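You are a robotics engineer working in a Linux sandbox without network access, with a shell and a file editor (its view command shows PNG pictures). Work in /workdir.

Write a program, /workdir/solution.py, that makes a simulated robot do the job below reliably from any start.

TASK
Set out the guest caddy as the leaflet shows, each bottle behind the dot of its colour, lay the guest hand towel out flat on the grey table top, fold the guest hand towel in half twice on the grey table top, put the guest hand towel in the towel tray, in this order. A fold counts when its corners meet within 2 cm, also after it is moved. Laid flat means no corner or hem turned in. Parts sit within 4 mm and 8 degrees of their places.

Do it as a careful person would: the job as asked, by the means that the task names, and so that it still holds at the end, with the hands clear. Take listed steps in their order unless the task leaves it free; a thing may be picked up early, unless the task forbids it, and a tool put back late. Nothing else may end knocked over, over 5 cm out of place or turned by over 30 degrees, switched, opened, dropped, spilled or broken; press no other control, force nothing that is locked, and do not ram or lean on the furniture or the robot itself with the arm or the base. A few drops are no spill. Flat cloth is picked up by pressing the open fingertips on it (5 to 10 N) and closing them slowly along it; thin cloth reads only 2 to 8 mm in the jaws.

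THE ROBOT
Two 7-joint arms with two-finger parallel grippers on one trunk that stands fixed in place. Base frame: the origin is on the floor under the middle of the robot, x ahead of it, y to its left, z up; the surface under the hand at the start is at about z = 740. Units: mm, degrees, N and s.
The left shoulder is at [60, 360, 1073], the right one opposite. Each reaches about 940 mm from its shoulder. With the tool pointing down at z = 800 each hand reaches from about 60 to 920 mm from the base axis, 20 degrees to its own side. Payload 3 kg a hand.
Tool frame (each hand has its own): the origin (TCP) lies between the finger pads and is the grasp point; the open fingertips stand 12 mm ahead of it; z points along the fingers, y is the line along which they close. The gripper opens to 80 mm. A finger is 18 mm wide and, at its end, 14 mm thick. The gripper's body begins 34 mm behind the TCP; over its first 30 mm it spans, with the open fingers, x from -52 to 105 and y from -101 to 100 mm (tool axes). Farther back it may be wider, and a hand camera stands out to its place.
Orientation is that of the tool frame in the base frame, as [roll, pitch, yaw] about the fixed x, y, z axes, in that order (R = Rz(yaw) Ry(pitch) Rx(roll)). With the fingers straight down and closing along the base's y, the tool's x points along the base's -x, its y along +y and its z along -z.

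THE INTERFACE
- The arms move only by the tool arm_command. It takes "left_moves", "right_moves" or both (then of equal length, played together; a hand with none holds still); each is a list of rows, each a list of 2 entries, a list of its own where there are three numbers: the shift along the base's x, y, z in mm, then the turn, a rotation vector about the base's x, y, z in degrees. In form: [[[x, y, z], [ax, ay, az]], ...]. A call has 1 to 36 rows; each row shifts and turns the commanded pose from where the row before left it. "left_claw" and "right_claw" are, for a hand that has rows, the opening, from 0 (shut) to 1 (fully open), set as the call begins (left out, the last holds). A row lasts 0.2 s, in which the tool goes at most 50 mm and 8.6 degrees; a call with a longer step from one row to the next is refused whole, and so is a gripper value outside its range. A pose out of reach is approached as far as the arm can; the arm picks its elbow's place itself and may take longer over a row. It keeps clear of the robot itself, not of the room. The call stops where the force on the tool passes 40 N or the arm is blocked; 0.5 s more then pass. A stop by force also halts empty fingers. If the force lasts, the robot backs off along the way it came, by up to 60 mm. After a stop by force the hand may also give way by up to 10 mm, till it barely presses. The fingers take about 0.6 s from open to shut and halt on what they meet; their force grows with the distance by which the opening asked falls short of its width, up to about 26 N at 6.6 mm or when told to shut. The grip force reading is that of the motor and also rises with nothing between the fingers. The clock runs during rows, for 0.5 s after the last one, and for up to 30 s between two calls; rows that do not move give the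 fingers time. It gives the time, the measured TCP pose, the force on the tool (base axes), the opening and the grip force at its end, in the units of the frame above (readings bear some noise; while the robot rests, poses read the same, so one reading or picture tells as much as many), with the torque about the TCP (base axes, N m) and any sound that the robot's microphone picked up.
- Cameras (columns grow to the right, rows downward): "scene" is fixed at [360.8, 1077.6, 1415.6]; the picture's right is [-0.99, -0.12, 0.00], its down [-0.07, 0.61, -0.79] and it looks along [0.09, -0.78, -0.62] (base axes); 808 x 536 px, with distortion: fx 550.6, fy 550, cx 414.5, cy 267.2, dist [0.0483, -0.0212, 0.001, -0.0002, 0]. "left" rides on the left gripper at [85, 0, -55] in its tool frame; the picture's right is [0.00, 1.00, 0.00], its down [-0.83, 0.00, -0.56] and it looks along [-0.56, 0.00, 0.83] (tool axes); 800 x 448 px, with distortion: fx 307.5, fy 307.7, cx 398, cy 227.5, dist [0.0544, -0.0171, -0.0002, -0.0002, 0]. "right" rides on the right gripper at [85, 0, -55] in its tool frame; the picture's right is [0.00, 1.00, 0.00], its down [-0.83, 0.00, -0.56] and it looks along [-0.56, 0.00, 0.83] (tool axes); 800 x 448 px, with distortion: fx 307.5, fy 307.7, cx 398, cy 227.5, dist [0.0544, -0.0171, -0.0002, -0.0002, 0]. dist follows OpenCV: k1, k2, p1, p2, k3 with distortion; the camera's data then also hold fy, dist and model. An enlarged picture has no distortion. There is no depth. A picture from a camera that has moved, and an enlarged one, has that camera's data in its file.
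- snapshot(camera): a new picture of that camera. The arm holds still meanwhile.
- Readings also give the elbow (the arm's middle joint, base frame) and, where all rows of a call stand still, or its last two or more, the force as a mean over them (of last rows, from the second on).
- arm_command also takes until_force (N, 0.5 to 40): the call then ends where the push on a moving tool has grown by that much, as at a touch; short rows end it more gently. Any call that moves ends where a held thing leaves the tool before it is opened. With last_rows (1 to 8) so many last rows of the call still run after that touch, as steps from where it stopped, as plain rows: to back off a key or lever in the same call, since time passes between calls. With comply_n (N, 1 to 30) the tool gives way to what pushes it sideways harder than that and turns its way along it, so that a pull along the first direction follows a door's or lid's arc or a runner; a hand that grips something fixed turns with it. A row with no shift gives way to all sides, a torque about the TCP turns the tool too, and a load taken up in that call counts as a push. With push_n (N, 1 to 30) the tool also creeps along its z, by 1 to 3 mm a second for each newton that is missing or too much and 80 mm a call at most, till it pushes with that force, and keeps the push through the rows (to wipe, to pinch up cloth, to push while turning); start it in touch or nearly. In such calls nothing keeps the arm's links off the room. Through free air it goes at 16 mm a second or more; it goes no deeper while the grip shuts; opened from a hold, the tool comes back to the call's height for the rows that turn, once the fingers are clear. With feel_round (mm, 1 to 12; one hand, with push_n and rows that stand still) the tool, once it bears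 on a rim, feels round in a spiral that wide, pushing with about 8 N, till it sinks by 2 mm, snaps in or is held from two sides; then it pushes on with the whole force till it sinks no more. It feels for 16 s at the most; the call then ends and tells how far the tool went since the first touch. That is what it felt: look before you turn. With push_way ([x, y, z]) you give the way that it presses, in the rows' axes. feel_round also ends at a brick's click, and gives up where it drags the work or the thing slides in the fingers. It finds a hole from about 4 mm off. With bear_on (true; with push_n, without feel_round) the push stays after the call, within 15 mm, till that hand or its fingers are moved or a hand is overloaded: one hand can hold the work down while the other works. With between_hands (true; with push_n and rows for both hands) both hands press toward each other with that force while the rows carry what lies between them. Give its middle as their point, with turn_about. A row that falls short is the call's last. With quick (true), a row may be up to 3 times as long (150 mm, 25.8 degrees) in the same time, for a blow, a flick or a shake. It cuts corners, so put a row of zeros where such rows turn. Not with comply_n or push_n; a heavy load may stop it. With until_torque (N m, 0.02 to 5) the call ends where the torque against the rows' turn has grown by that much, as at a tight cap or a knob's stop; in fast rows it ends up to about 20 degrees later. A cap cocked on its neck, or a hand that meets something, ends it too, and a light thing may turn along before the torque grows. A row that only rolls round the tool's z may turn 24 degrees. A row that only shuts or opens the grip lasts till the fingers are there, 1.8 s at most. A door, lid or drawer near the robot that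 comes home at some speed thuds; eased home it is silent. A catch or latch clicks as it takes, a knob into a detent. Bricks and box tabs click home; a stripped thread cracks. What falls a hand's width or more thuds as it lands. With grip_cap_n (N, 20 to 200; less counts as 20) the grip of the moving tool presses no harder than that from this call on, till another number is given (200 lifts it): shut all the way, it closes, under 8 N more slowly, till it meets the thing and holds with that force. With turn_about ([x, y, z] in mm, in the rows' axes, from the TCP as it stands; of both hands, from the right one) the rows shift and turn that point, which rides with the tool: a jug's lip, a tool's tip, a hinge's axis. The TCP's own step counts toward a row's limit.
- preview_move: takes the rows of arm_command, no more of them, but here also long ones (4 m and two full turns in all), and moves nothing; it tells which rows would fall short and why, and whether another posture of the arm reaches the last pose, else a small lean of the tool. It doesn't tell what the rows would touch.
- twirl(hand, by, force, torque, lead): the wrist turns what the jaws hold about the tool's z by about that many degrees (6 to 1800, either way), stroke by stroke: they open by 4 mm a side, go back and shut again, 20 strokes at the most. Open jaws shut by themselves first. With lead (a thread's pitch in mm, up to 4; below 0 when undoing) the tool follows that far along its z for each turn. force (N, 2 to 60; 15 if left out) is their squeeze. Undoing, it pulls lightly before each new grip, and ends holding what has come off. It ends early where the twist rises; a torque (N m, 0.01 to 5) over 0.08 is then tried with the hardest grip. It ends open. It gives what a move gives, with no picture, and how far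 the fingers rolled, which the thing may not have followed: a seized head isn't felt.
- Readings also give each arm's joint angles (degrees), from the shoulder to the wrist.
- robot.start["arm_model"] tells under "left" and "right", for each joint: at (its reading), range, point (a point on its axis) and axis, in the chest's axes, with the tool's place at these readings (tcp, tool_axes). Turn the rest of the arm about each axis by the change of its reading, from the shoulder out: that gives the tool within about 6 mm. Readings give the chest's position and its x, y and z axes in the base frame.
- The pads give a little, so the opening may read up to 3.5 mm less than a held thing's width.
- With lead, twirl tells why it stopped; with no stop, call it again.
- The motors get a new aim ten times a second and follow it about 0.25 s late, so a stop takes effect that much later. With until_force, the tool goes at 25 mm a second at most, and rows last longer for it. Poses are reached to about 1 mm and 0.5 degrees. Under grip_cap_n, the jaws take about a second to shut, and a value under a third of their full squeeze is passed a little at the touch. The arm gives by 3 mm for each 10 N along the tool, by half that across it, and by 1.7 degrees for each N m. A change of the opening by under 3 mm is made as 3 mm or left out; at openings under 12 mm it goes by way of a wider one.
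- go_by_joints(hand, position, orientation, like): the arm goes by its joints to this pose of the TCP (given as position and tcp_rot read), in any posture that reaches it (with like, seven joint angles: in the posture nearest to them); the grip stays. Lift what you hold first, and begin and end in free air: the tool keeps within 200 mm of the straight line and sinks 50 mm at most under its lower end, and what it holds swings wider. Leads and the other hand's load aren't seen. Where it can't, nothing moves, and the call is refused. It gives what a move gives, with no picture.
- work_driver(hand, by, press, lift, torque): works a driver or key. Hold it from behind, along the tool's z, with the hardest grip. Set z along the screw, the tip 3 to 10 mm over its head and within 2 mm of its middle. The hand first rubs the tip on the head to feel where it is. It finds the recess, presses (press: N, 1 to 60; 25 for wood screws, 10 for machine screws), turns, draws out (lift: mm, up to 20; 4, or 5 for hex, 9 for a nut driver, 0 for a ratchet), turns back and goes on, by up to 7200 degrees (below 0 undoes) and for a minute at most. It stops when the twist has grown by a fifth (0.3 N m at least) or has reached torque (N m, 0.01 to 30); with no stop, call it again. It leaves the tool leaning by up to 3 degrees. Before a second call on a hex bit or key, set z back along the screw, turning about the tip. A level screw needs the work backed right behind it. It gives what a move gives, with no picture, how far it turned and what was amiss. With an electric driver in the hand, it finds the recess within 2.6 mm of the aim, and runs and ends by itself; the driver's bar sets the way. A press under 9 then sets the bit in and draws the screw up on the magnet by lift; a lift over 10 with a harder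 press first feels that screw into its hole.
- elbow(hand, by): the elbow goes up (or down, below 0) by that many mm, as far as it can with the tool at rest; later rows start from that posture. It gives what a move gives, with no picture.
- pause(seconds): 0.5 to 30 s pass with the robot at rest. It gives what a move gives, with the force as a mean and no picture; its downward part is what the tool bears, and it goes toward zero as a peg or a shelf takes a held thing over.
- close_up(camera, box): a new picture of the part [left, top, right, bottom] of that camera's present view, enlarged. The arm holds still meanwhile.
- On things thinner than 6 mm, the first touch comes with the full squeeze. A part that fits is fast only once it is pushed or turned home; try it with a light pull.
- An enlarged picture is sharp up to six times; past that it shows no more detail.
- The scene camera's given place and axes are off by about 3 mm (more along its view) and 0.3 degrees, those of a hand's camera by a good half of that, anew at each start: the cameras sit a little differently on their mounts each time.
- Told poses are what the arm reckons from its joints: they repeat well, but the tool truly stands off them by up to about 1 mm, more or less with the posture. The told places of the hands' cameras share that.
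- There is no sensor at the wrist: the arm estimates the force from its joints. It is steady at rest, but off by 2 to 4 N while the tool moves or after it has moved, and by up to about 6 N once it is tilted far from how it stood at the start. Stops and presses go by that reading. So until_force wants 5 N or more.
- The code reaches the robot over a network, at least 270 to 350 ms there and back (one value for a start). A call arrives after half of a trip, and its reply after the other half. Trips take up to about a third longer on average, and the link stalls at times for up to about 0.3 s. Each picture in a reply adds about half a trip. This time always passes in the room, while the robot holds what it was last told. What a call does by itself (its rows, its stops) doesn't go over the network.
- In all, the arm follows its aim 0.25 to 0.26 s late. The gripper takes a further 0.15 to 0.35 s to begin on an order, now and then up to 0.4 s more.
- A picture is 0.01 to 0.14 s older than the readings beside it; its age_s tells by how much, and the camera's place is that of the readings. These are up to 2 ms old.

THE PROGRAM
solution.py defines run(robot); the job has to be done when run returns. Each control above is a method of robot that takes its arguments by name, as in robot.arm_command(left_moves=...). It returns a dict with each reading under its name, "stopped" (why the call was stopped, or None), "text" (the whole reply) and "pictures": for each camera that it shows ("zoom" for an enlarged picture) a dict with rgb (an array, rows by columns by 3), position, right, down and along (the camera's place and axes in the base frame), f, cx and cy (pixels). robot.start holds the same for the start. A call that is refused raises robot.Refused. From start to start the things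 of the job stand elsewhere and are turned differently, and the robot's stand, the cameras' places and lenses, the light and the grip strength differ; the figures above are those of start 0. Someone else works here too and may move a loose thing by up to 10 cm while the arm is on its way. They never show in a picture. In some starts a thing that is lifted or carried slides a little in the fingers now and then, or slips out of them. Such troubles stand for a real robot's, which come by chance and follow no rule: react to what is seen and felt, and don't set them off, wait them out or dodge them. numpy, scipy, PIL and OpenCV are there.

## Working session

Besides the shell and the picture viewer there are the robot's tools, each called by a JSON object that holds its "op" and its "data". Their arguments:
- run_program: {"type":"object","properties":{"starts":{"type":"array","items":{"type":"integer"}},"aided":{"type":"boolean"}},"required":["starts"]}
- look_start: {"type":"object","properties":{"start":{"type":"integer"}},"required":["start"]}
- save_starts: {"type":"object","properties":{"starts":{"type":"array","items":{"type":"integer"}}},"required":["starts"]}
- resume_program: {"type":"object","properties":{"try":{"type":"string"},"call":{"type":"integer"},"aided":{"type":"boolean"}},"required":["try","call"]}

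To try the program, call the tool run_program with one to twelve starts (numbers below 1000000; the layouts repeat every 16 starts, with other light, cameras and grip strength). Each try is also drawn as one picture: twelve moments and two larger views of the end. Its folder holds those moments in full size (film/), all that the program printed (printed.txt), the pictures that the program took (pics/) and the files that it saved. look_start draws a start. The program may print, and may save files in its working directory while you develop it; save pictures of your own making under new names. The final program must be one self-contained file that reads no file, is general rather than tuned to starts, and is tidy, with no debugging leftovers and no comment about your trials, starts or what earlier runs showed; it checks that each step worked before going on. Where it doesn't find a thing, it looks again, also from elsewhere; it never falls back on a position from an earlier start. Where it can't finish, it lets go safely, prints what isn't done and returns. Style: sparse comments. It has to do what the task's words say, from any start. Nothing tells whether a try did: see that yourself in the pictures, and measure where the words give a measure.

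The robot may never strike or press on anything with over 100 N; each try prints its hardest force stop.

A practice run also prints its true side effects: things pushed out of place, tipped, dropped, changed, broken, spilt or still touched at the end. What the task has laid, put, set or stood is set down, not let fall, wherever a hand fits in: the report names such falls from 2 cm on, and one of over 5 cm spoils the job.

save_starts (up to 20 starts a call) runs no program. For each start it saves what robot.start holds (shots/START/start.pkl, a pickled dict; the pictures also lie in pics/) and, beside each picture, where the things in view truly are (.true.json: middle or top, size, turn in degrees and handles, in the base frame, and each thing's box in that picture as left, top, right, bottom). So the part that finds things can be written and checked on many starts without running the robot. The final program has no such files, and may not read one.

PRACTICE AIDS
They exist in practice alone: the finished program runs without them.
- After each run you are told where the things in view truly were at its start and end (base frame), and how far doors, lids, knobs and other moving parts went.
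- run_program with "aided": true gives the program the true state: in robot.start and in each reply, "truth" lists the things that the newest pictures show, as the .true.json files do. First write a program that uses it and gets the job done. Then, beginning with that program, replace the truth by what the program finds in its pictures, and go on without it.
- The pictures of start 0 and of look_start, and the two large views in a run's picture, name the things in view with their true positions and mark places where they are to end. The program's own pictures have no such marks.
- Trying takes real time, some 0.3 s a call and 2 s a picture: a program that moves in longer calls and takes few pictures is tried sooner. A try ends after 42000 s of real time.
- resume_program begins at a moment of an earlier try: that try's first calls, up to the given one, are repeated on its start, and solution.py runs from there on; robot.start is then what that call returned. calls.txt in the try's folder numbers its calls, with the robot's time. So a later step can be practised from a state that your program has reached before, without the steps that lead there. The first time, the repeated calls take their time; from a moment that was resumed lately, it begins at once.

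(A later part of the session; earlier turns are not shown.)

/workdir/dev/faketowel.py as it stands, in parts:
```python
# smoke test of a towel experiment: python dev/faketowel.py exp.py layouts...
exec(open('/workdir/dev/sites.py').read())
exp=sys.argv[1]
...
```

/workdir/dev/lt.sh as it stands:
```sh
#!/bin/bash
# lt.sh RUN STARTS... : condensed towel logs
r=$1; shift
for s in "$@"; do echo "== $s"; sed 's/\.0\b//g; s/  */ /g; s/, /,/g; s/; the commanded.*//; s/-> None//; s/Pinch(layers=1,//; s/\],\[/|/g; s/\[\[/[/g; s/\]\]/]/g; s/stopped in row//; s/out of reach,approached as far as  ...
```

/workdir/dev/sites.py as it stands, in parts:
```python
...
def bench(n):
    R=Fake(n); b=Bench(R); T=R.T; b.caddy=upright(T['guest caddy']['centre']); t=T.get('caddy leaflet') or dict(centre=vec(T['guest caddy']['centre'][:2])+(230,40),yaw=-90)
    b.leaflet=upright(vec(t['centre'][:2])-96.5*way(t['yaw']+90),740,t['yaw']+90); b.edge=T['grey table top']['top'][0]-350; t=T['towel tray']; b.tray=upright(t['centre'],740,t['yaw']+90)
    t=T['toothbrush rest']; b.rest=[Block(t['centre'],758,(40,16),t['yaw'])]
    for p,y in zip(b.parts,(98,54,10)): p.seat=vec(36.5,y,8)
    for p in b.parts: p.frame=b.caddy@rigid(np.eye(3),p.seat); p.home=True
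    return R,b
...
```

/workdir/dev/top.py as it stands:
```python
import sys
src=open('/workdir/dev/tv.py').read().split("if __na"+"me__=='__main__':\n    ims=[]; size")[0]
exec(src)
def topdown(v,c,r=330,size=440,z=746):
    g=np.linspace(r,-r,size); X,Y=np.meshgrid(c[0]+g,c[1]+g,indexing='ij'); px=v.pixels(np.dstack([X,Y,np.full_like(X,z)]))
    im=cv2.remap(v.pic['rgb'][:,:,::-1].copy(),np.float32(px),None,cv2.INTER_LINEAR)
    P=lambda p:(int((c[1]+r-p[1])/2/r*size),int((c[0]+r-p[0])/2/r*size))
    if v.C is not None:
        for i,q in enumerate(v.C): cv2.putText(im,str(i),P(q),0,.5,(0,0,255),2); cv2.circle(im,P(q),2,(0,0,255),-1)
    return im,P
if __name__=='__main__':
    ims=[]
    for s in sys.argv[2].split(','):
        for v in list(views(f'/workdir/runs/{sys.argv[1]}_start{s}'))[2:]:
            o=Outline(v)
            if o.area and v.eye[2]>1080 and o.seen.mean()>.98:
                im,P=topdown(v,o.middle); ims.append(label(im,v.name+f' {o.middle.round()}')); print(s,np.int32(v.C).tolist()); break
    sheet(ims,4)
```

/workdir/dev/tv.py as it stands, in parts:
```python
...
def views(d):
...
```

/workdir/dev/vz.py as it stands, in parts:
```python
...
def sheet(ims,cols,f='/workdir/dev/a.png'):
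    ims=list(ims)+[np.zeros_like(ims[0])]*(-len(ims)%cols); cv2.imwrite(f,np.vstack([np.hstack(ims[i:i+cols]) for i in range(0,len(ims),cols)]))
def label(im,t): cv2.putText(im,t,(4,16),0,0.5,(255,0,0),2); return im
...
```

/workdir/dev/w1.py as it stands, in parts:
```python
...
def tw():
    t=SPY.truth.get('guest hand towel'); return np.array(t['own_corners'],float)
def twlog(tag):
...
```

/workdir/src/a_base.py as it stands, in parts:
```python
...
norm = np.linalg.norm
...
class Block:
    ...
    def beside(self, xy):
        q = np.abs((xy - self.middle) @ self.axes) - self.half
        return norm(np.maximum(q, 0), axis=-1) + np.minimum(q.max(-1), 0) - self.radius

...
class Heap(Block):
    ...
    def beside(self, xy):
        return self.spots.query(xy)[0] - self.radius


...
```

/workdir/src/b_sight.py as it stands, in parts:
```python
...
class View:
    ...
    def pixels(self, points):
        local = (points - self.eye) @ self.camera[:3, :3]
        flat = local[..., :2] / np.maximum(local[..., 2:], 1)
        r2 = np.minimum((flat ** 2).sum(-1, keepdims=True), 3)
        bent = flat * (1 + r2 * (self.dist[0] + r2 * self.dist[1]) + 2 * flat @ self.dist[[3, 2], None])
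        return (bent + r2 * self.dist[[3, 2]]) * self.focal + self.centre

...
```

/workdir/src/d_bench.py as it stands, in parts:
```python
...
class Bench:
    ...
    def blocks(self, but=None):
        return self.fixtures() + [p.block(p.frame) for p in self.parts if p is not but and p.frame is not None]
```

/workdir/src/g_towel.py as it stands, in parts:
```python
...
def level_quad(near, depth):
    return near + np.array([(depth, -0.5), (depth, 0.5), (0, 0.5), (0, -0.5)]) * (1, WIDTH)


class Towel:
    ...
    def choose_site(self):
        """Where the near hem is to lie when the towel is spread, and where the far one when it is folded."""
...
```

View /workdir/dev/a.png

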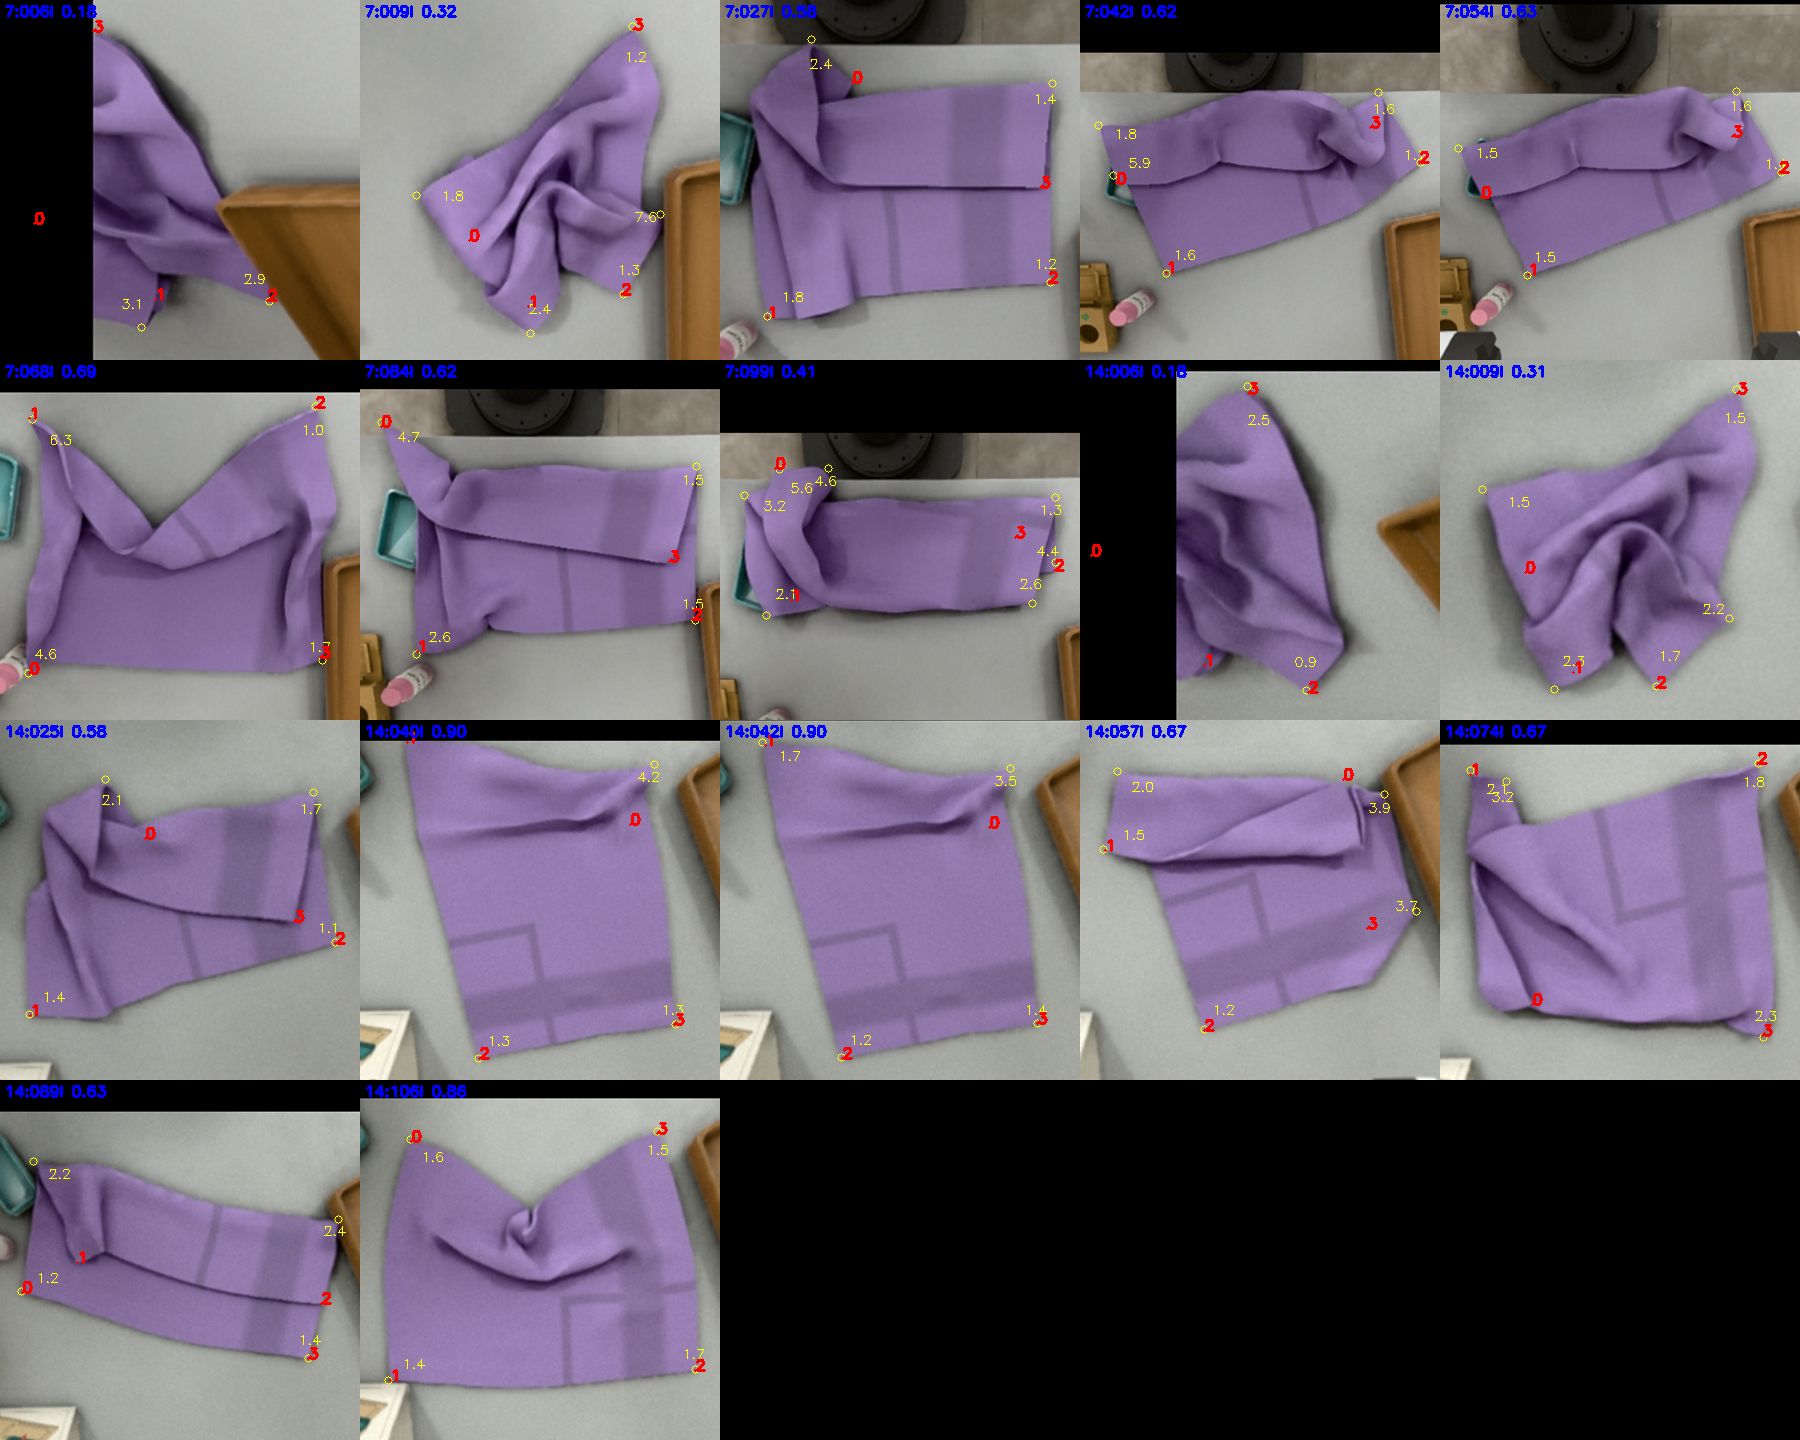

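```bash
cd /workdir; grep -n "def press" -A12 dev/lib2.py dev/tw.py | cut -c1-220 | head -30; ls runs/012_start*/ -d | head -3; grep -h -A3 "TEST" runs/01[0-3]_start*/printed.txt runs/01[0-3]_start*/log.txt 2>/dev/null | grep -v "^--" | cut -c1-200 | head -24; W=200 X='PREVIEW' dev/lt.sh 020 10 | sed -n '8,30p'
```

```text
dev/tw.py:3:def press(b,ps,gaps,force=10,rows=6):
dev/tw.py-4-    hs=list(ps)
dev/tw.py-5-    b.cmd(**{h+'_moves':[Z] for h in hs},**{h+'_claw':gaps[h]/80 for h in hs}) if len(set(gaps.values()))>1 else None
dev/tw.py-6-    b.go({h:[up(p,45),up(p,10),p] for h,p in ps.items()},claw=None if len(set(gaps.values()))>1 else gaps[hs[0]])
dev/tw.py-7-    b.still(hs,4,push_n=force); z=[(float(b.pose(h)[2].round(1)),b.last[h+'_contact_force']) for h in hs]
dev/tw.py-8-    b.still(hs,rows,gap=0,push_n=force,grip_cap_n=20)
dev/tw.py-9-    g=[b.last[h+'_finger_gap'] for h in hs]
dev/tw.py-10-    print('  PRESS',b.last['t'],z,[(float(b.pose(h)[2].round(1)),b.last[h+'_contact_force']) for h in hs],'->',g,[b.last[h+'_grip_force'] for h in hs])
dev/tw.py-11-    return min(g)>1
dev/tw.py-12-def pinch(b,pts,gap=80,inset=18,force=10,z0=747):
dev/tw.py-13-    ps={h:reach(h,A(c[:2])+dirv(bis)*inset,z0,goodyaw(h,c,bis),dirv(bis)) for h,(c,bis) in pts.items()}
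dev/tw.py-14-    return press(b,ps,{h:gap for h in ps},force),ps
dev/tw.py-15-def bisect(C,i): return heading(unit(C[i-1]-C[i])+unit(C[(i+1)%4]-C[i]))
runs/012_start1/
runs/012_start11/
runs/012_start13/
TEST {'left': ('B', 28, 0, 6), 'right': ('B', 28, 8, 6)}
  PRESS 65.0 [(755.7, [0.4, 0.3, 4.9]), (757.3, [-1.4, -0.6, 5.6])] [(755.8, [1.6, 1.2, 5.1]), (754.7, [-1.9, 1.6, 5.5])] -> [2.4, 2.4] [22.4, 22.0]
lifted 458 67.0 ([[797, -168, 743], [800, 127, 743], [437, 120, 815], [424, -151, 825]], 0.93, 825.0)
  GAPS [2.4, 2.4]
TEST {'left': ('B', 28, 8, 10), 'right': ('B', 40, 0, 10)}
  PRESS 83.2 [(756.6, [0.7, 1.0, 9.2]), (755.2, [-1.7, -0.2, 7.4])] [(754.7, [0.8, -1.9, 10.4]), (755.6, [0.0, 1.2, 9.6])] -> [0.0, 3.8] [26.5, 22.3]
  STOP 84.6 stopped in row 3 (left hand): the held thing left the tool; the commanded pose is now the measured one
  SHORT 84.6 49 {'left': (array([ 401.,  133.,  790., -136.,    5.,   -6.]), array([ 426.,  131.,  830., -137.,    6.,   -6.]), [20.0, 16.3, 8.7, 156.5, -17.3, -0.1, -91.1]), 'right': (array([ 399., -
TEST {'left': ('B', 28, 8, 10), 'right': ('B', 40, 0, 10)}
  PRESS 103.4 [(756.7, [-1.1, 2.0, 10.7]), (755.3, [-2.2, -1.6, 8.3])] [(754.5, [1.3, -1.7, 10.4]), (755.6, [-1.7, 1.9, 10.5])] -> [0.0, 4.9] [6.5, 22.5]
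lifted 681 105.3 ([[767, -184, 743], [764, 112, 743], [351, 93, 746], [409, -152, 830]], 0.95, 830.0)
  GAPS [0.0, 4.9]
TEST {'left': ('C', 28, 8, 10), 'right': ('C', 20, 0, 10)}
  STOP 61.6 stopped in row 1 (left hand): the force on the tool passed its limit at 53 N (the readings are from after the stop); the commanded pose is now the mea
  PRESS 61.6 [(757.0, [-0.4, 0.3, 9.6]), (755.6, [-1.2, 0.5, 9.5])] [(756.9, [1.8, 0.9, 1.2]), (756.2, [-0.3, 0.5, 3.9])] -> [39.4, 17.9] [0.2, 0.0]
lifted 404 63.6 ([[690, 115, 743], [699, 409, 743], [351, 400, 743], [391, 128, 826]], 0.89, 826.0)
TEST {'left': ('C', 20, 0, 6), 'right': ('C', 38, 8, 6)}
  PRESS 79.6 [(756.2, [-0.6, 0.4, 4.6]), (757.8, [-2.6, -0.1, 6.4])] [(756.6, [-0.4, -0.4, 4.9]), (756.6, [-1.7, 1.5, 5.8])] -> [2.7, 3.9] [20.0, 20.2]
lifted 500 81.4 ([[687, 118, 743], [681, 411, 743], [382, 395, 818], [394, 121, 836]], 0.81, 836.0)
  GAPS [2.7, 3.1]
TEST {'left': ('C', 20, 8, 6), 'right': ('C', 38, 8, 6)}
  PRESS 67.6 [(756.6, [-1.1, 0.4, 7.5]), (757.4, [-2.0, -0.4, 5.9])] [(758.5, [-0.5, 1.3, 8.2]), (754.4, [-0.6, -0.9, 5.8])] -> [4.6, 2.3] [17.7, 22.4]
lifted 436 69.4 ([[801, -104, 743], [799, 181, 743], [437, 167, 817], [440, -112, 828]], 0.92, 828.0)
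  GAPS [2.9, 2.3]
20 61.6 lay  fully True 
23 70.2 laid [830,-101,743|827,196,743|416,194,743|417,-98,744] 1 752
 area 1.03 [415.3 297.3 413.9 297.8]
27 77.1 sight ['moved[-2. 3.2] err[-1.2 4.6]','moved[0.4 4.8] err[0.8 0.5]'] jaw [|] [79.9,79.9]
30 86 pinch -> False [0,4.8] [423,185,762,-89,4,0|426,-84,762,91,4,0] 
33 92.3 fold -> False 
44 113.9 sight ['moved[-3.4 2.6] err[-1.9 1.4]','moved[0.9 3.2] err[0.2 0.4]'] jaw [|] [79.5,79.9]
47 126.1 pinch -> False [0,4.4] [412,184,762,-87,4,0|424,-84,762,93,4,0] 
50 132.4 fold -> False 
61 154.4 sight ['moved[-3.8 3.5] err[-1.4 1.6]','moved[-0.4 3.1] err[-0.1 0.2]'] jaw [|] [79.9,79.9]
64 164.8 pinch -> True [4.4,47] [405,182,762,-87,4,0|418,-85,762,93,4,0] 
 STOP 65 166.2  3 (right hand): the held thing left the tool
67 170.1 put_down -> False 
67 170.1 fold -> False 
70 179.9 fold1 [793,-103,743|790,194,743|381,198,741|378,-90,740] 1 748
ERR1 [-409. 4.] [-415. 13.] [416.1 297.2 412.9 291.8]
```

```bash
cd /workdir; cat > dev/cv.py <<'E'
import sys
exec(open('/workdir/dev/top.py').read().split("if __na"+"me__=='__main__':\n    ims=[]\n    for s in")[0])
# close views of stacked corners
ims=[]
for s in sys.argv[2].split(','):
    for v in list(views(f'/workdir/runs/{sys.argv[1]}_start{s}'))[2:]:
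        if v.C is None or v.C[:,2].max()>790: continue
        for i in range(4):
            near=[j for j in range(4) if norm(v.C[j,:2]-v.C[i,:2])<40]
            if near[0]!=i or len(near)<2: continue
            px=v.pixels(v.C[i]); d=norm(v.C[i]-v.eye)
            if 30<px[0]<770 and 30<px[1]<420 and v.open[int(px[1]),int(px[0])] and d<560:
                im,P=topdown(v,v.C[near,:2].mean(0),45,220,750); ims.append(label(im,f'{v.name} {d:.0f}'))
sheet(ims[:32],8)
E
python dev/cv.py 020 12,11,1,2,3
```

```text
(no output)
```

View /workdir/dev/a.png

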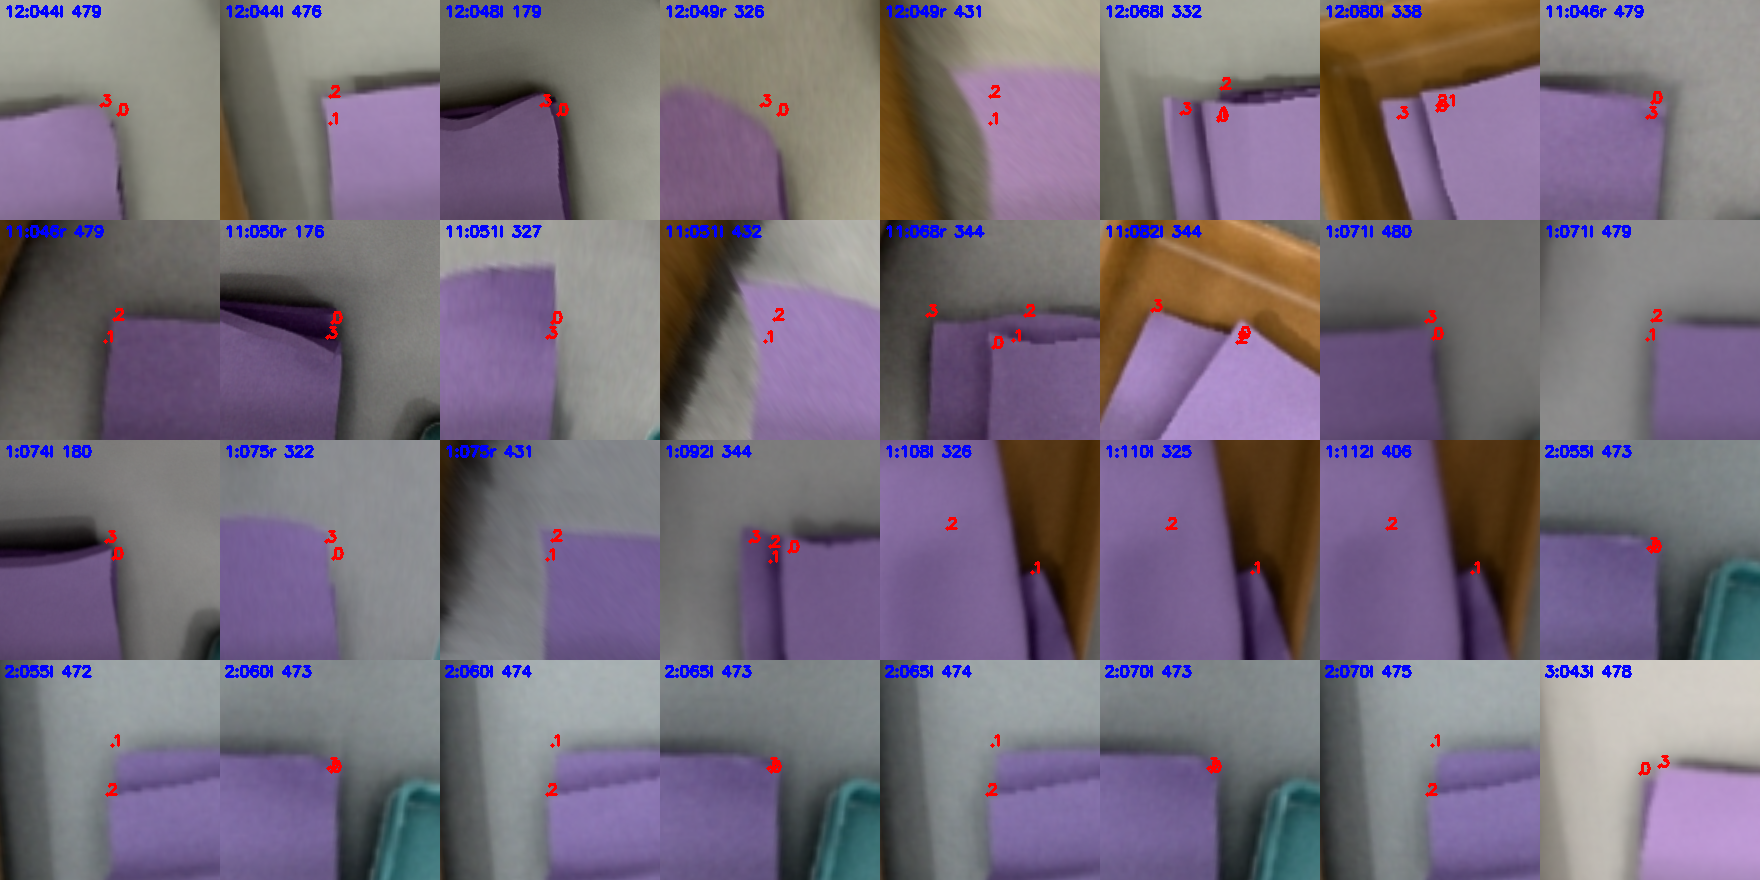

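```bash
cd /workdir; for s in 2 3; do grep -A4 ERR1 runs/020_start$s/log.txt | cut -c1-260; done; python dev/sites.py
```

```text
ERR1 [-20.   2.] [1. 1.] [210.9 298.7 199.9 300. ]
  PREVIEW 56 right hand would fall short: row 8, 9, 10, 11 (row 8: the arm would meet the other arm; short by 65.0 mm and 1.0 degrees; another posture of the arm reaches the last pose)
  PREVIEW 58 right hand would fall short: row 6, 7, 8, 9 (row 6: the arm would meet the other arm; short by 80.0 mm and 1.0 degrees; another posture of the arm reaches the last pose)
58 156.6 fold -> False   
  PREVIEW 61 right hand would fall short: row 8, 9, 10, 11 (row 8: the arm would meet the other arm; short by 65.0 mm and 1.0 degrees; another posture of the arm reaches the last pose)
ERR1 [-1. -5.] [ 3. -8.] [202.3 296.1 207.1 299.2]
  PREVIEW 44 right hand would fall short: row 7, 8, 9, 10 (row 7: the arm would meet the other arm; short by 77.0 mm and 2.0 degrees; another posture of the arm reaches the last pose)
  PREVIEW 46 right hand would fall short: row 6 (row 6: the arm would meet the other arm; short by 104.0 mm and 3.0 degrees; another posture of the arm reaches the last pose)
46 126.3 fold -> False   
  PREVIEW 50 right hand would fall short: row 7, 8, 9, 10 (row 7: the arm would meet the other arm; short by 78.0 mm and 2.0 degrees; another posture of the arm reaches the last pose)
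0 edge 288.0 [330. 140.] [570. 140.] clear 22 | f1 27.0 [-6, 6] | f2 12.0 [12, 12] far left dir -1.0 2.1
1 edge 388.0 [420.  10.] [620.  10.] clear 42 | f1 0.0 [0, 0] | f2 11.0 [0, 24] far left dir -1.0 2.2
2 edge 338.0 [370. -10.] [570. -10.] clear 47 | f1 0.0 [0, 0] | f2 8.0 [12, 12] far right dir 1.0 2.5
3 edge 288.0 [360. 210.] [560. 210.] clear 18 | f1 18.0 [0, 0] | f2 23.0 [0, 24] far left dir 1.0 1.9
4 edge 388.0 [420.  40.] [620.  40.] clear 41 | f1 0.0 [0, 0] | f2 10.0 [6, 18] far left dir -1.0 2.2
5 edge 388.0 [ 410. -200.] [ 610. -200.] clear 16 | f1 0.0 [0, 0] | f2 33.0 [30, -6] far right dir -1.0 1.8
6 edge 388.0 [420.  20.] [620.  20.] clear 28 | f1 0.0 [0, 0] | f2 16.0 [6, 18] far left dir -1.0 2.2
7 edge 338.0 [370.  30.] [570.  30.] clear 14 | f1 0.0 [0, 0] | f2 8.0 [12, 12] far left dir -1.0 2.4
8 edge 338.0 [350.   0.] [590.   0.] clear 0 | f1 0.0 [0, 0] | f2 8.0 [6, 18] far left dir -1.0 2.5
9 edge 338.0 [370.  40.] [570.  40.] clear 33 | f1 0.0 [0, 0] | f2 8.0 [12, 12] far left dir 1.0 2.4
10 edge 388.0 [420.   0.] [620.   0.] clear 50 | f1 0.0 [0, 0] | f2 11.0 [0, 24] far left dir -1.0 2.2
11 edge 338.0 [370. -50.] [570. -50.] clear 38 | f1 0.0 [0, 0] | f2 8.0 [12, 12] far right dir -1.0 2.4
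12 edge 288.0 [350. 160.] [590. 160.] clear 23 | f1 19.0 [0, 0] | f2 12.0 [12, 12] far left dir 1.0 2.1
13 edge 188.0 [240.  10.] [480.  50.] clear -6 | f1 50.0 [-6, 0] | f2 9.0 [6, 18] far left dir -1.0 2.3
14 edge 238.0 [360. 220.] [560. 220.] clear 23 | f1 18.0 [0, 0] | f2 23.0 [0, 24] far left dir 1.0 1.8
15 edge 338.0 [370.  50.] [570.  50.] clear 26 | f1 0.0 [0, 0] | f2 8.0 [12, 12] far left dir 1.0 2.3
```

```bash
cd /workdir; cat src/e_caddy.py
```

```text
# ---------------------------------------------------------------- the caddy

Plan = namedtuple("Plan", "cost hand pick place start goal")
HOVER, CARRY = 70.0, 125.0
NUDGES = [(0, 0), (0, 0), (0, 1), (0, -1), (1, 0.4), (-1, -0.4), (1, -0.8), (-1, 0.8)]
OUTLOOKS = [(-100, 0), (-60, -190), (-60, 190), (-220, 0), (-60, 450)]


class Caddy:
    def __init__(self, bench):
        self.bench, self.arms, self.eyes, self.parts = bench, bench.arms, bench.eyes, bench.parts
        self.brush, self.dish, self.soap = self.parts[4:]

    def read_dots(self, view):
        hues = view.hue[view.index(view.pixels(carry(self.bench.caddy, DOTS)))]
        order = min(itertools.permutations(range(3)),
                    key=lambda order: sum(abs(wrap(hues[i] - COLOURS[c][0])) for i, c in zip(order, BOTTLE_COLOURS)))
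        for part, i in zip(self.parts, order):
            part.seat = vec(BOTTLE_HOLE_X, DOTS[i][1], CADDY_FLOOR)

    def seat(self, part):
        return self.bench.caddy @ rigid(np.eye(3), part.seat)

    # ---- seeing

    def taller(self, part):
        top = part.block(part.frame).top
        return [body for p in self.parts if p.frame is not None and p.block(p.frame).top > top + 12 for body in p.bodies()]

    def refit(self, part, view, close=False):
        view = view.without(self.taller(part))
        frame, score = fit(part.shape, part.frame, [view], part.freedoms(part.frame, 8), part.middle())
        if close and part.strayed and score < 0.5:
            frame, score = fit(part.shape, frame, [view], part.leeway(frame), part.middle())
        good = score > 0.38 and (part.shape.matches(view, frame) > 0.5 or close and score > 0.45)
        part.frame, part.strayed = frame if good else None, part.strayed or not good
        return good

    def likely_spots(self):
        middle = self.bench.caddy[:2, 3]
        spots = lattice(((self.bench.edge or 150) - 30, middle[0] + 130), (middle[1] - 350, middle[1] + 620), step=4)
        if self.bench.leaflet is None:
            return spots
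        local = carry(np.linalg.inv(self.bench.leaflet), at_height(spots, TABLE))
        return spots[(local[:, 0] < 0) | (np.abs(local[:, 1]) > 260)]

    def detect(self, part, view):
        """Finds a part that is still as it was laid ready."""
        z, rotations = part.rests[0]
        found = search(part.shape, [view], self.likely_spots(), z, rotations, part.freedoms(rotations[0], 8)[:3])
        part.frame = next((frame for score, colour, frame in found if score > 0.45 and colour > 0.6), None)

    def recover(self, part, views):
        """Finds a part that may have fallen onto anything; that takes two views."""
        spots, best = self.likely_spots(), (0.47, None)
        colours = [probes[0][0] for probes in (part.shape.probes, part.shape.fallen)]
        shown = np.any([views[0].shows(colour, at_height(spots, TABLE + 30)) for colour in colours], 0)
        spots = spots[cKDTree(spots[shown]).query(spots, distance_upper_bound=part.height + 30)[0] < math.inf]
        for (z, rotations), lift in itertools.product(part.rests, (0, 10, 30)):
            for *_, frame in search(part.shape, views, spots, z + lift, rotations, on_table(6, 5), 0.6, 2):
                for roll in (0, -110, 110) if part is self.brush else (0,):
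                    rolled = frame @ upright((0, 0), 0, roll)
                    middle = carry(rolled, (0, 0, part.height / 2))
                    rolled, score = fit(part.shape, rolled, views, part.leeway(rolled), middle)
                    if score > best[0] and min(part.shape.matches(view, rolled) for view in views) > 0.35:
                        best = score, rolled
        part.frame = best[1]
        if part.frame is not None:
            part.frame[2, 3] += max(0, TABLE - carry(part.frame, part.outline())[:, 2].min())

    def note_rest(self):
        frame = self.brush.frame
        if frame is not None and not stands(frame) and abs(frame[2, 3] - 757) < 3 and frame[2, 1] > 0.8:
            self.bench.rest = [Block(carry(frame, (0, 0, z)), TABLE + top, (half, 16), heading(frame[:, 2]))
                               for z, top, half in ((60, 6, 40), (27, 18, 7), (93, 18, 7))]

    def survey(self, wanted, view=None):
        """Brings the places of the loose parts up to date; looks from more places for the wanted one."""
        views = []
        for shift in OUTLOOKS:
            views.append(view or self.bench.look_at(self.bench.caddy[:2, 3] + shift))
            view, loose = None, [part for part in self.parts if not part.home]
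            if len(views) == 1:
                self.bench.spot_caddy(views[0])
                self.bench.spot_cloth(views[0])
                for part in loose:
                    if part.frame is not None:
                        self.refit(part, views[0])
            for part in [part for part in loose if part.frame is None]:
                if not part.strayed:
                    self.detect(part, views[-1])
                for earlier in views[:-1]:
                    if part.frame is None and (part is wanted or part.strayed and len(views) == 2):
                        self.recover(part, [earlier, views[-1]])
            if wanted.frame is not None and (len(views) > 1 or all(part.frame is not None for part in loose)):
                break
        self.note_rest()

    def is_home(self, part, view):
        seat = self.seat(part) @ upright((0, 0), -2 * (part is self.soap))
        frame, score = fit(part.shape, seat, [view], part.freedoms(seat, 4) + [slide((0, 0, 1), 2)])
        error = frame[:3, 3] - seat[:3, 3]
        part.home = score > 0.3 and norm(error[:2]) < 4 and abs(error[2]) < 5
        part.frame = seat if part.home else None
        return part.home

    def see_brush_in_hole(self, view, yaw):
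        """It may lean there."""
        frame = self.seat(self.brush) @ upright((0, 0), 0, yaw)
        frame, score = fit(BRUSH, frame, [view], [pivot(axis, 7) for axis in np.eye(3)[:2]], carry(frame, (0, 0, 13)))
        return frame if score > 0.28 else None

    # ---- planning

    def holds(self, hand, part, frame, grip, gap, blocks):
        """(cost, pose, frame) for each way to hold the part there with this grip."""
        found = []
        for angle in part.turns:
            turned = frame @ upright((0, 0), 0, angle)
            pose = pose_of(hand, turned @ grip)
            cost = strain(hand, pose) + strain(hand, moved(pose, z=HOVER)) + 0.05 * norm(pose[4:])
            if cost < math.inf and norm(pose[4:]) < 88:
                cost += crowding(pose, gap, blocks, [part.block(frame)])
                found.append((cost, pose, turned))
        return [hold for hold in found if hold[0] < math.inf]

    def options(self, part, start, goals, blocks):
        found = []
        for hand, (extra, grip) in itertools.product(HANDS, part.grips):
            picks = self.holds(hand, part, start, grip, part.spread, blocks)
            if not picks:
                continue
            places = [hold for goal in goals for hold in self.holds(hand, part, goal, grip, part.width + 9, blocks)]
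            yaw = self.arms.pose(hand)[3]
            plans = [Plan(extra + first + second + 0.03 * abs(pick[3] - place[3]) + 0.02 * abs(pick[3] - yaw)
                          + 30 * (hand == "left"), hand, pick, place, start, goal)
                     for first, pick, _ in picks for second, place, goal in places]
            found += sorted(plans, key=lambda plan: plan.cost)[:3]
        return sorted(found, key=lambda plan: plan.cost)

    def checked(self, plans):
        for plan in plans[:10]:
            hand, hover = plan.hand, moved(plan.pick, z=HOVER)
            self.bench.park(OTHER[hand])
            path = self.arms.route(hand, self.arms.pose(hand), hover, self.bench.headroom()) + [plan.pick]
            path += self.arms.route(hand, plan.pick, plan.place, max(plan.pick[2], plan.place[2]) + HOVER)
            if self.arms.can_follow({hand: path}):
                return plan
        return None

    def free_frames(self, part, blocks):
        """Frames on the open table from which the part can be put into the caddy."""
        middle, edge = self.bench.caddy[:2, 3], self.bench.edge or 390
        spots = lattice((edge + 80, middle[0] + 60), (middle[1] - 260, middle[1] + 360), step=30)
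        room = np.min([block.beside(spots) for block in blocks], 0)
        ease = np.minimum(room, 75) - 0.3 * np.abs(norm(spots - SHOULDER["right"][:2], axis=1) - 520).clip(130)
        frames, chosen = [], []
        for spot in spots[np.argsort(-ease)]:
            if len(chosen) < 6 and all(norm(spot - other) > 55 for other in chosen):
                chosen.append(spot)
                if part is self.brush:
                    frames += [self.squared(part, rigid(lying(a), vec(spot - 84 * way(a), TABLE + 5.7)), part.frame)
                               for a in range(0, 360, 30)]
                else:
                    frames += [upright(spot, TABLE, a) for a in range(0, 180, 180 if part.round else 45)]
        rated = []
        for frame in frames:
            points = carry(frame, part.outline())
            clear = min(points[:, 0].min() - edge - 40, *(block.distance(points) for block in blocks))
            plans = self.options(part, frame, self.seats(part), blocks) if clear > 10 else []
            rated += [(plans[0].cost - min(clear, 25), frame)] if plans else []
        return [frame for _, frame in sorted(rated, key=lambda r: r[0])[:8]]

    def squared(self, part, frame, like):
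        """The jaws roll a lying brush onto its back or its side, whichever is nearer."""
        if part is not self.brush or stands(frame):
            return frame
        roll, wanted = (math.degrees(math.atan2(f[2, 0], f[2, 1])) for f in (frame, like))
        return frame @ upright((0, 0), 0, 90 * np.clip(round(wanted / 90), -1, 1) - roll)

    def seats(self, part):
        on_its_side = part is self.brush and abs(part.frame[2, 0]) > 0.7
        return [self.seat(part) @ upright((0, 0), 0, yaw) for yaw in range(0, 360, 90 if on_its_side else 360)]

    def obstacles(self, part):
        return self.bench.blocks(part) + [Heap(self.bench.cloth, TABLE + 20, 9)]

    def plan(self, part):
        """A plan, and whether it ends in the caddy or on a better spot of the table."""
        start, blocks = self.squared(part, part.frame, part.frame), self.obstacles(part)
        plan = self.checked(self.options(part, start, self.seats(part), blocks))
        if plan:
            return plan, True
        return self.checked(self.options(part, start, self.free_frames(part, blocks), blocks)), False

    def carrying_height(self, part, hand, goal, held):
        """As low as leaves room under the part and round the hand all the way."""
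        start, blocks = self.arms.pose(hand), self.obstacles(part)
        for height in max(start[2], goal[2] + part.rim + 22) + np.arange(0, CARRY, 20):
            path = [pose for pose in self.arms.route(hand, moved(start, z=height - start[2]), goal, height)
                    if pose[2] >= height]
            path = np.vstack([np.linspace(a, b, 10) for a, b in zip([moved(start, z=height - start[2])] + path, path)])
            points = np.vstack([carry(frame_of(pose) @ held, part.outline()) for pose in path]) - (0, 0, 14)
            if (min(block.distance(points) for block in blocks) > 6
                    and all(crowding(pose, part.width, blocks) < 10 for pose in path)):
                break
        return height

    # ---- handling

    def grasp(self, part, hand, pose):
        arms = self.arms
        arms.move(hand, moved(pose, z=45), moved(pose, z=45), moved(pose, z=45), gap=part.spread)
        arms.move(hand, pose, step=8, until_force=10)
        if arms.pose(hand)[2] < pose[2] + 3:
            arms.settle(hand, pose)
            arms.hold([hand], gap=0, grip_cap_n=20)
            if self.holding(part, hand):
                return True
        self.let_go(hand)
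        return False

    def pick(self, part, plan):
        self.arms.travel(plan.hand, moved(plan.pick, z=HOVER), self.bench.headroom(), gap=80)
        if not self.refit(part, self.eyes.look(plan.hand), close=True):
            return False
        shift = self.squared(part, part.frame, plan.start) @ np.linalg.inv(plan.start)
        part.frame, part.strayed = None, True
        return self.grasp(part, plan.hand, pose_of(plan.hand, shift @ frame_of(plan.pick)))

    def holding(self, part, hand):
        return 0.5 * part.width < self.arms.gap(hand) < part.width + 7

    def let_go(self, hand):
        self.arms.hold([hand], gap=max(self.arms.gap(hand), 0) + 9)
        pose = self.arms.pose(hand)
        if norm(pose[4:]) > 45:
            pose[:3] -= 32 * axes(pose)[:, 2]
        self.arms.move(hand, pose, moved(pose, z=85 - 0.5 * norm(pose[4:])), step=25)
        self.arms.hold([hand], gap=80)

    def gauge(self, part, hand, held, view):
        """The part's frame in the tool's, as this picture shows it; None if it doesn't."""
        tool = self.arms.frame(hand)
        x, y, z = tool[:3, :3].T
        best = 0.22, None
        for slip, swing in ((0, 4), (0, 20), (12, 12), (22, 12))[:2 + 2 * (part.height > 50)]:
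            freedoms = [slide(x, 4), slide(z, 7 if slip else 4), pivot(y, swing), slide(y, 1.5)]
            freedoms += [pivot(x, min(swing + 2, 8))] * (part in (self.dish, self.soap))
            frame, score = fit(part.shape, upright((0, 0), -slip) @ tool @ held, [view], freedoms, tool[:3, 3])
            if score > best[0] + 0.08:
                best = score, np.linalg.inv(tool) @ frame
            if score > 0.55:
                break
        return best[1]

    def gauge_brush(self, hand, held):
        """The held brush is seen end-on by its own hand's camera, so the other one looks at it."""
        arms, other = self.arms, OTHER[hand]
        shown = vec(540, 170 * SIDE[hand], 1040, -180 * SIDE[hand], 60, 0)
        if not arms.travel(hand, shown, 1020, step=40) and not self.holding(self.brush, hand):
            return None
        middle = carry(arms.frame(hand) @ held, (0, 0, 90))
        arms.travel(other, looking(middle, 370, 90 * SIDE[hand], 64), 1080)
        seen = self.gauge(self.brush, hand, held, self.eyes.look(other))
        self.bench.park(other)
        if seen is None:
            return None
        slip = carry(held @ np.linalg.inv(seen), np.zeros(3))
        return rigid(seen[:3, :3], seen[:3, 3] + seen[:3, :3] @ held[:3, :3].T @ slip * (norm(slip) < 4.5))

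    def aim(self, part, hand, held):
        """Looks at the held part and the caddy under it; gives the part's frame in the tool's."""
        view = self.eyes.look(hand)
        if part is not self.brush:
            held = self.gauge(part, hand, held, view)
        if held is not None:
            tool = self.arms.frame(hand)
            hidden = part.bodies(tool @ held)
            if part is self.brush:
                frame, score = fit(CADDY, self.bench.caddy, [view.without(hidden + self.bench.bodies())],
                                   [slide(vec(unit(tool[:2, 1]), 0), 4)])
                self.bench.caddy = frame if score > 0.3 else self.bench.caddy
            else:
                self.bench.spot_caddy(view, hidden)
        return held

    def lower(self, hand, pose, force=6):
        """Gives the height above the pose at which the hand came to a stop."""
        self.arms.move(hand, moved(pose, z=-2), step=4, until_force=force)
        return self.arms.pose(hand)[2] - pose[2]

    def stir(self, hand, pose, rim):
        """Sinks in small circles, so that the part finds the way in by itself."""
        self.arms.move(hand, *[moved(pose, 1.7 * way(60 * k), rim + 2 - k / 5) for k in range(30)], until_force=9)

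    def insert(self, part, plan, held):
        arms, hand = self.arms, plan.hand
        place = np.linalg.inv(self.bench.caddy) @ plan.goal
        if part is self.brush and not stands(plan.start):
            held = self.gauge_brush(hand, held)
        for attempt, nudge in enumerate([(0, 0)] * 2 + NUDGES):
            if held is not None and 0 < attempt < 4 and self.holding(part, hand):
                held = self.aim(part, hand, held)
            if held is None or not self.holding(part, hand):
                return False
            pose = pose_of(hand, self.bench.caddy @ place @ np.linalg.inv(held))
            pose = moved(pose, vec(nudge) * (1.0 if part is self.dish else 2.8))
            above = moved(pose, z=part.rim + (25, 14, 7)[min(attempt, 2)])
            if norm((arms.pose(hand) - pose)[:2]) > 15:
                height = self.carrying_height(part, hand, pose, held)
                if not arms.travel(hand, moved(pose, z=height - pose[2]), height, step=30) or attempt:
                    continue
            if attempt == 0:
                continue
            arms.move(hand, moved(above, z=max(arms.pose(hand)[2] - above[2], 0)), above, above, step=30)
            arms.settle(hand, above)
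            if attempt > 1:
                if part is self.dish:
                    self.stir(hand, pose, part.rim)
                short = self.lower(hand, pose)
                if 3 < short < part.rim - 6 or short > part.rim + 4:
                    short = self.lower(hand, pose, 9)
                if short < (6 if part is self.soap else 3.5):
                    return True
                arms.move(hand, above)
        return False

    def set_down(self, part, hand, pose, held):
        self.arms.travel(hand, moved(pose, z=35), self.carrying_height(part, hand, moved(pose, z=20), held), step=30)
        self.lower(hand, pose, 8)

    def right_brush(self, yaw=0.0):
        """Looks at the brush in its hole from above, and sets it upright by its head where it needs that."""
        arms, brush = self.arms, self.brush
        brush.frame, brush.home = self.seat(brush), False
        for tries_left in range(4, -1, -1):
            plan = self.checked(self.options(brush, self.seat(brush), [self.seat(brush)], self.obstacles(brush)))
            if not plan:
                break
            arms.travel(plan.hand, moved(plan.pick, z=HOVER), self.bench.headroom(), gap=80)
            view = self.eyes.look(plan.hand)
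            self.bench.spot_caddy(view)
            brush.frame, seat = self.see_brush_in_hole(view, yaw), self.seat(brush)
            if brush.frame is None:
                break
            brush.home = norm((brush.middle() - seat[:3, 3])[:2]) < 3 and abs(yaw) < 20 or not tries_left
            if brush.home:
                break
            plan = self.checked(self.options(brush, brush.frame, [seat], self.obstacles(brush)))
            if plan and arms.travel(plan.hand, moved(plan.pick, z=HOVER)) and self.grasp(brush, plan.hand, plan.pick):
                arms.move(plan.hand, moved(plan.pick, z=2), moved(plan.place, z=2), step=5)
                arms.settle(plan.hand, plan.place)
                self.let_go(plan.hand)
                yaw = 0.0

    def put_in(self, part):
        plan, direct = self.plan(part)
        if not plan or not self.pick(part, plan):
            return plan is not None
        arms, hand, caddy = self.arms, plan.hand, self.bench.caddy
        taken, held = arms.pose(hand), np.linalg.inv(frame_of(plan.place)) @ plan.goal
        arms.move(hand, moved(taken, z=25), step=12)
        done = direct and self.insert(part, plan, held)
        if not done and self.holding(part, hand):
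            self.set_down(part, hand, taken if direct else plan.place, held)
        self.let_go(hand)
        if done and part is self.brush:
            self.right_brush(heading((np.linalg.inv(caddy) @ plan.goal)[:, 0]))
        elif done:
            view = self.eyes.look(hand)
            self.bench.spot_caddy(view, part.bodies(self.seat(part)))
            self.is_home(part, view)
        return True

    def set_out(self, view=None):
        for part in self.parts:
            for _ in range(8):
                if part.home or part is self.soap and not self.dish.home:
                    break
                self.survey(part, view)
                view = None
                if part.frame is None or not self.put_in(part):
                    break
        return [part.name for part in self.parts if not part.home]
```

```bash
cd /workdir; cat > dev/map.py <<'E'
import sys
exec(open('/workdir/dev/sites.py').read())
ims=[]
for n in range(16):
    R,b=bench(n); T=Towel(b); T.choose_site(); k=.36
    X,Y=np.meshgrid(np.arange(1100,100,-1/k),np.arange(750,-500,-1/k),indexing='ij'); G=np.dstack([X,Y]); im=np.full(X.shape+(3,),200,np.uint8); im[X<b.edge]=90
    for x in sorted(b.blocks(),key=lambda x:x.top): im[x.beside(G)<0]=(40,120,max(60,255-int(x.top-740)))
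    P=lambda p:(int((750-p[1])*k),int((1100-p[0])*k))
    for q,c in((level_quad(T.near,404),(200,0,150)),(level_quad(T.far-(200,0),200),(255,0,0))): cv2.polylines(im,[np.int32([P(p) for p in q])],True,c,1)
    t=R.T.get('guest hand towel')
    cv2.putText(im,f'{n} {T.near}',(4,16),0,.5,(0,0,0),1); ims.append(im)
cv2.imwrite('/workdir/dev/a.png',np.vstack([np.hstack(ims[i:i+4]) for i in range(0,16,4)]))
E
python dev/map.py
```

```text
(no output)
```

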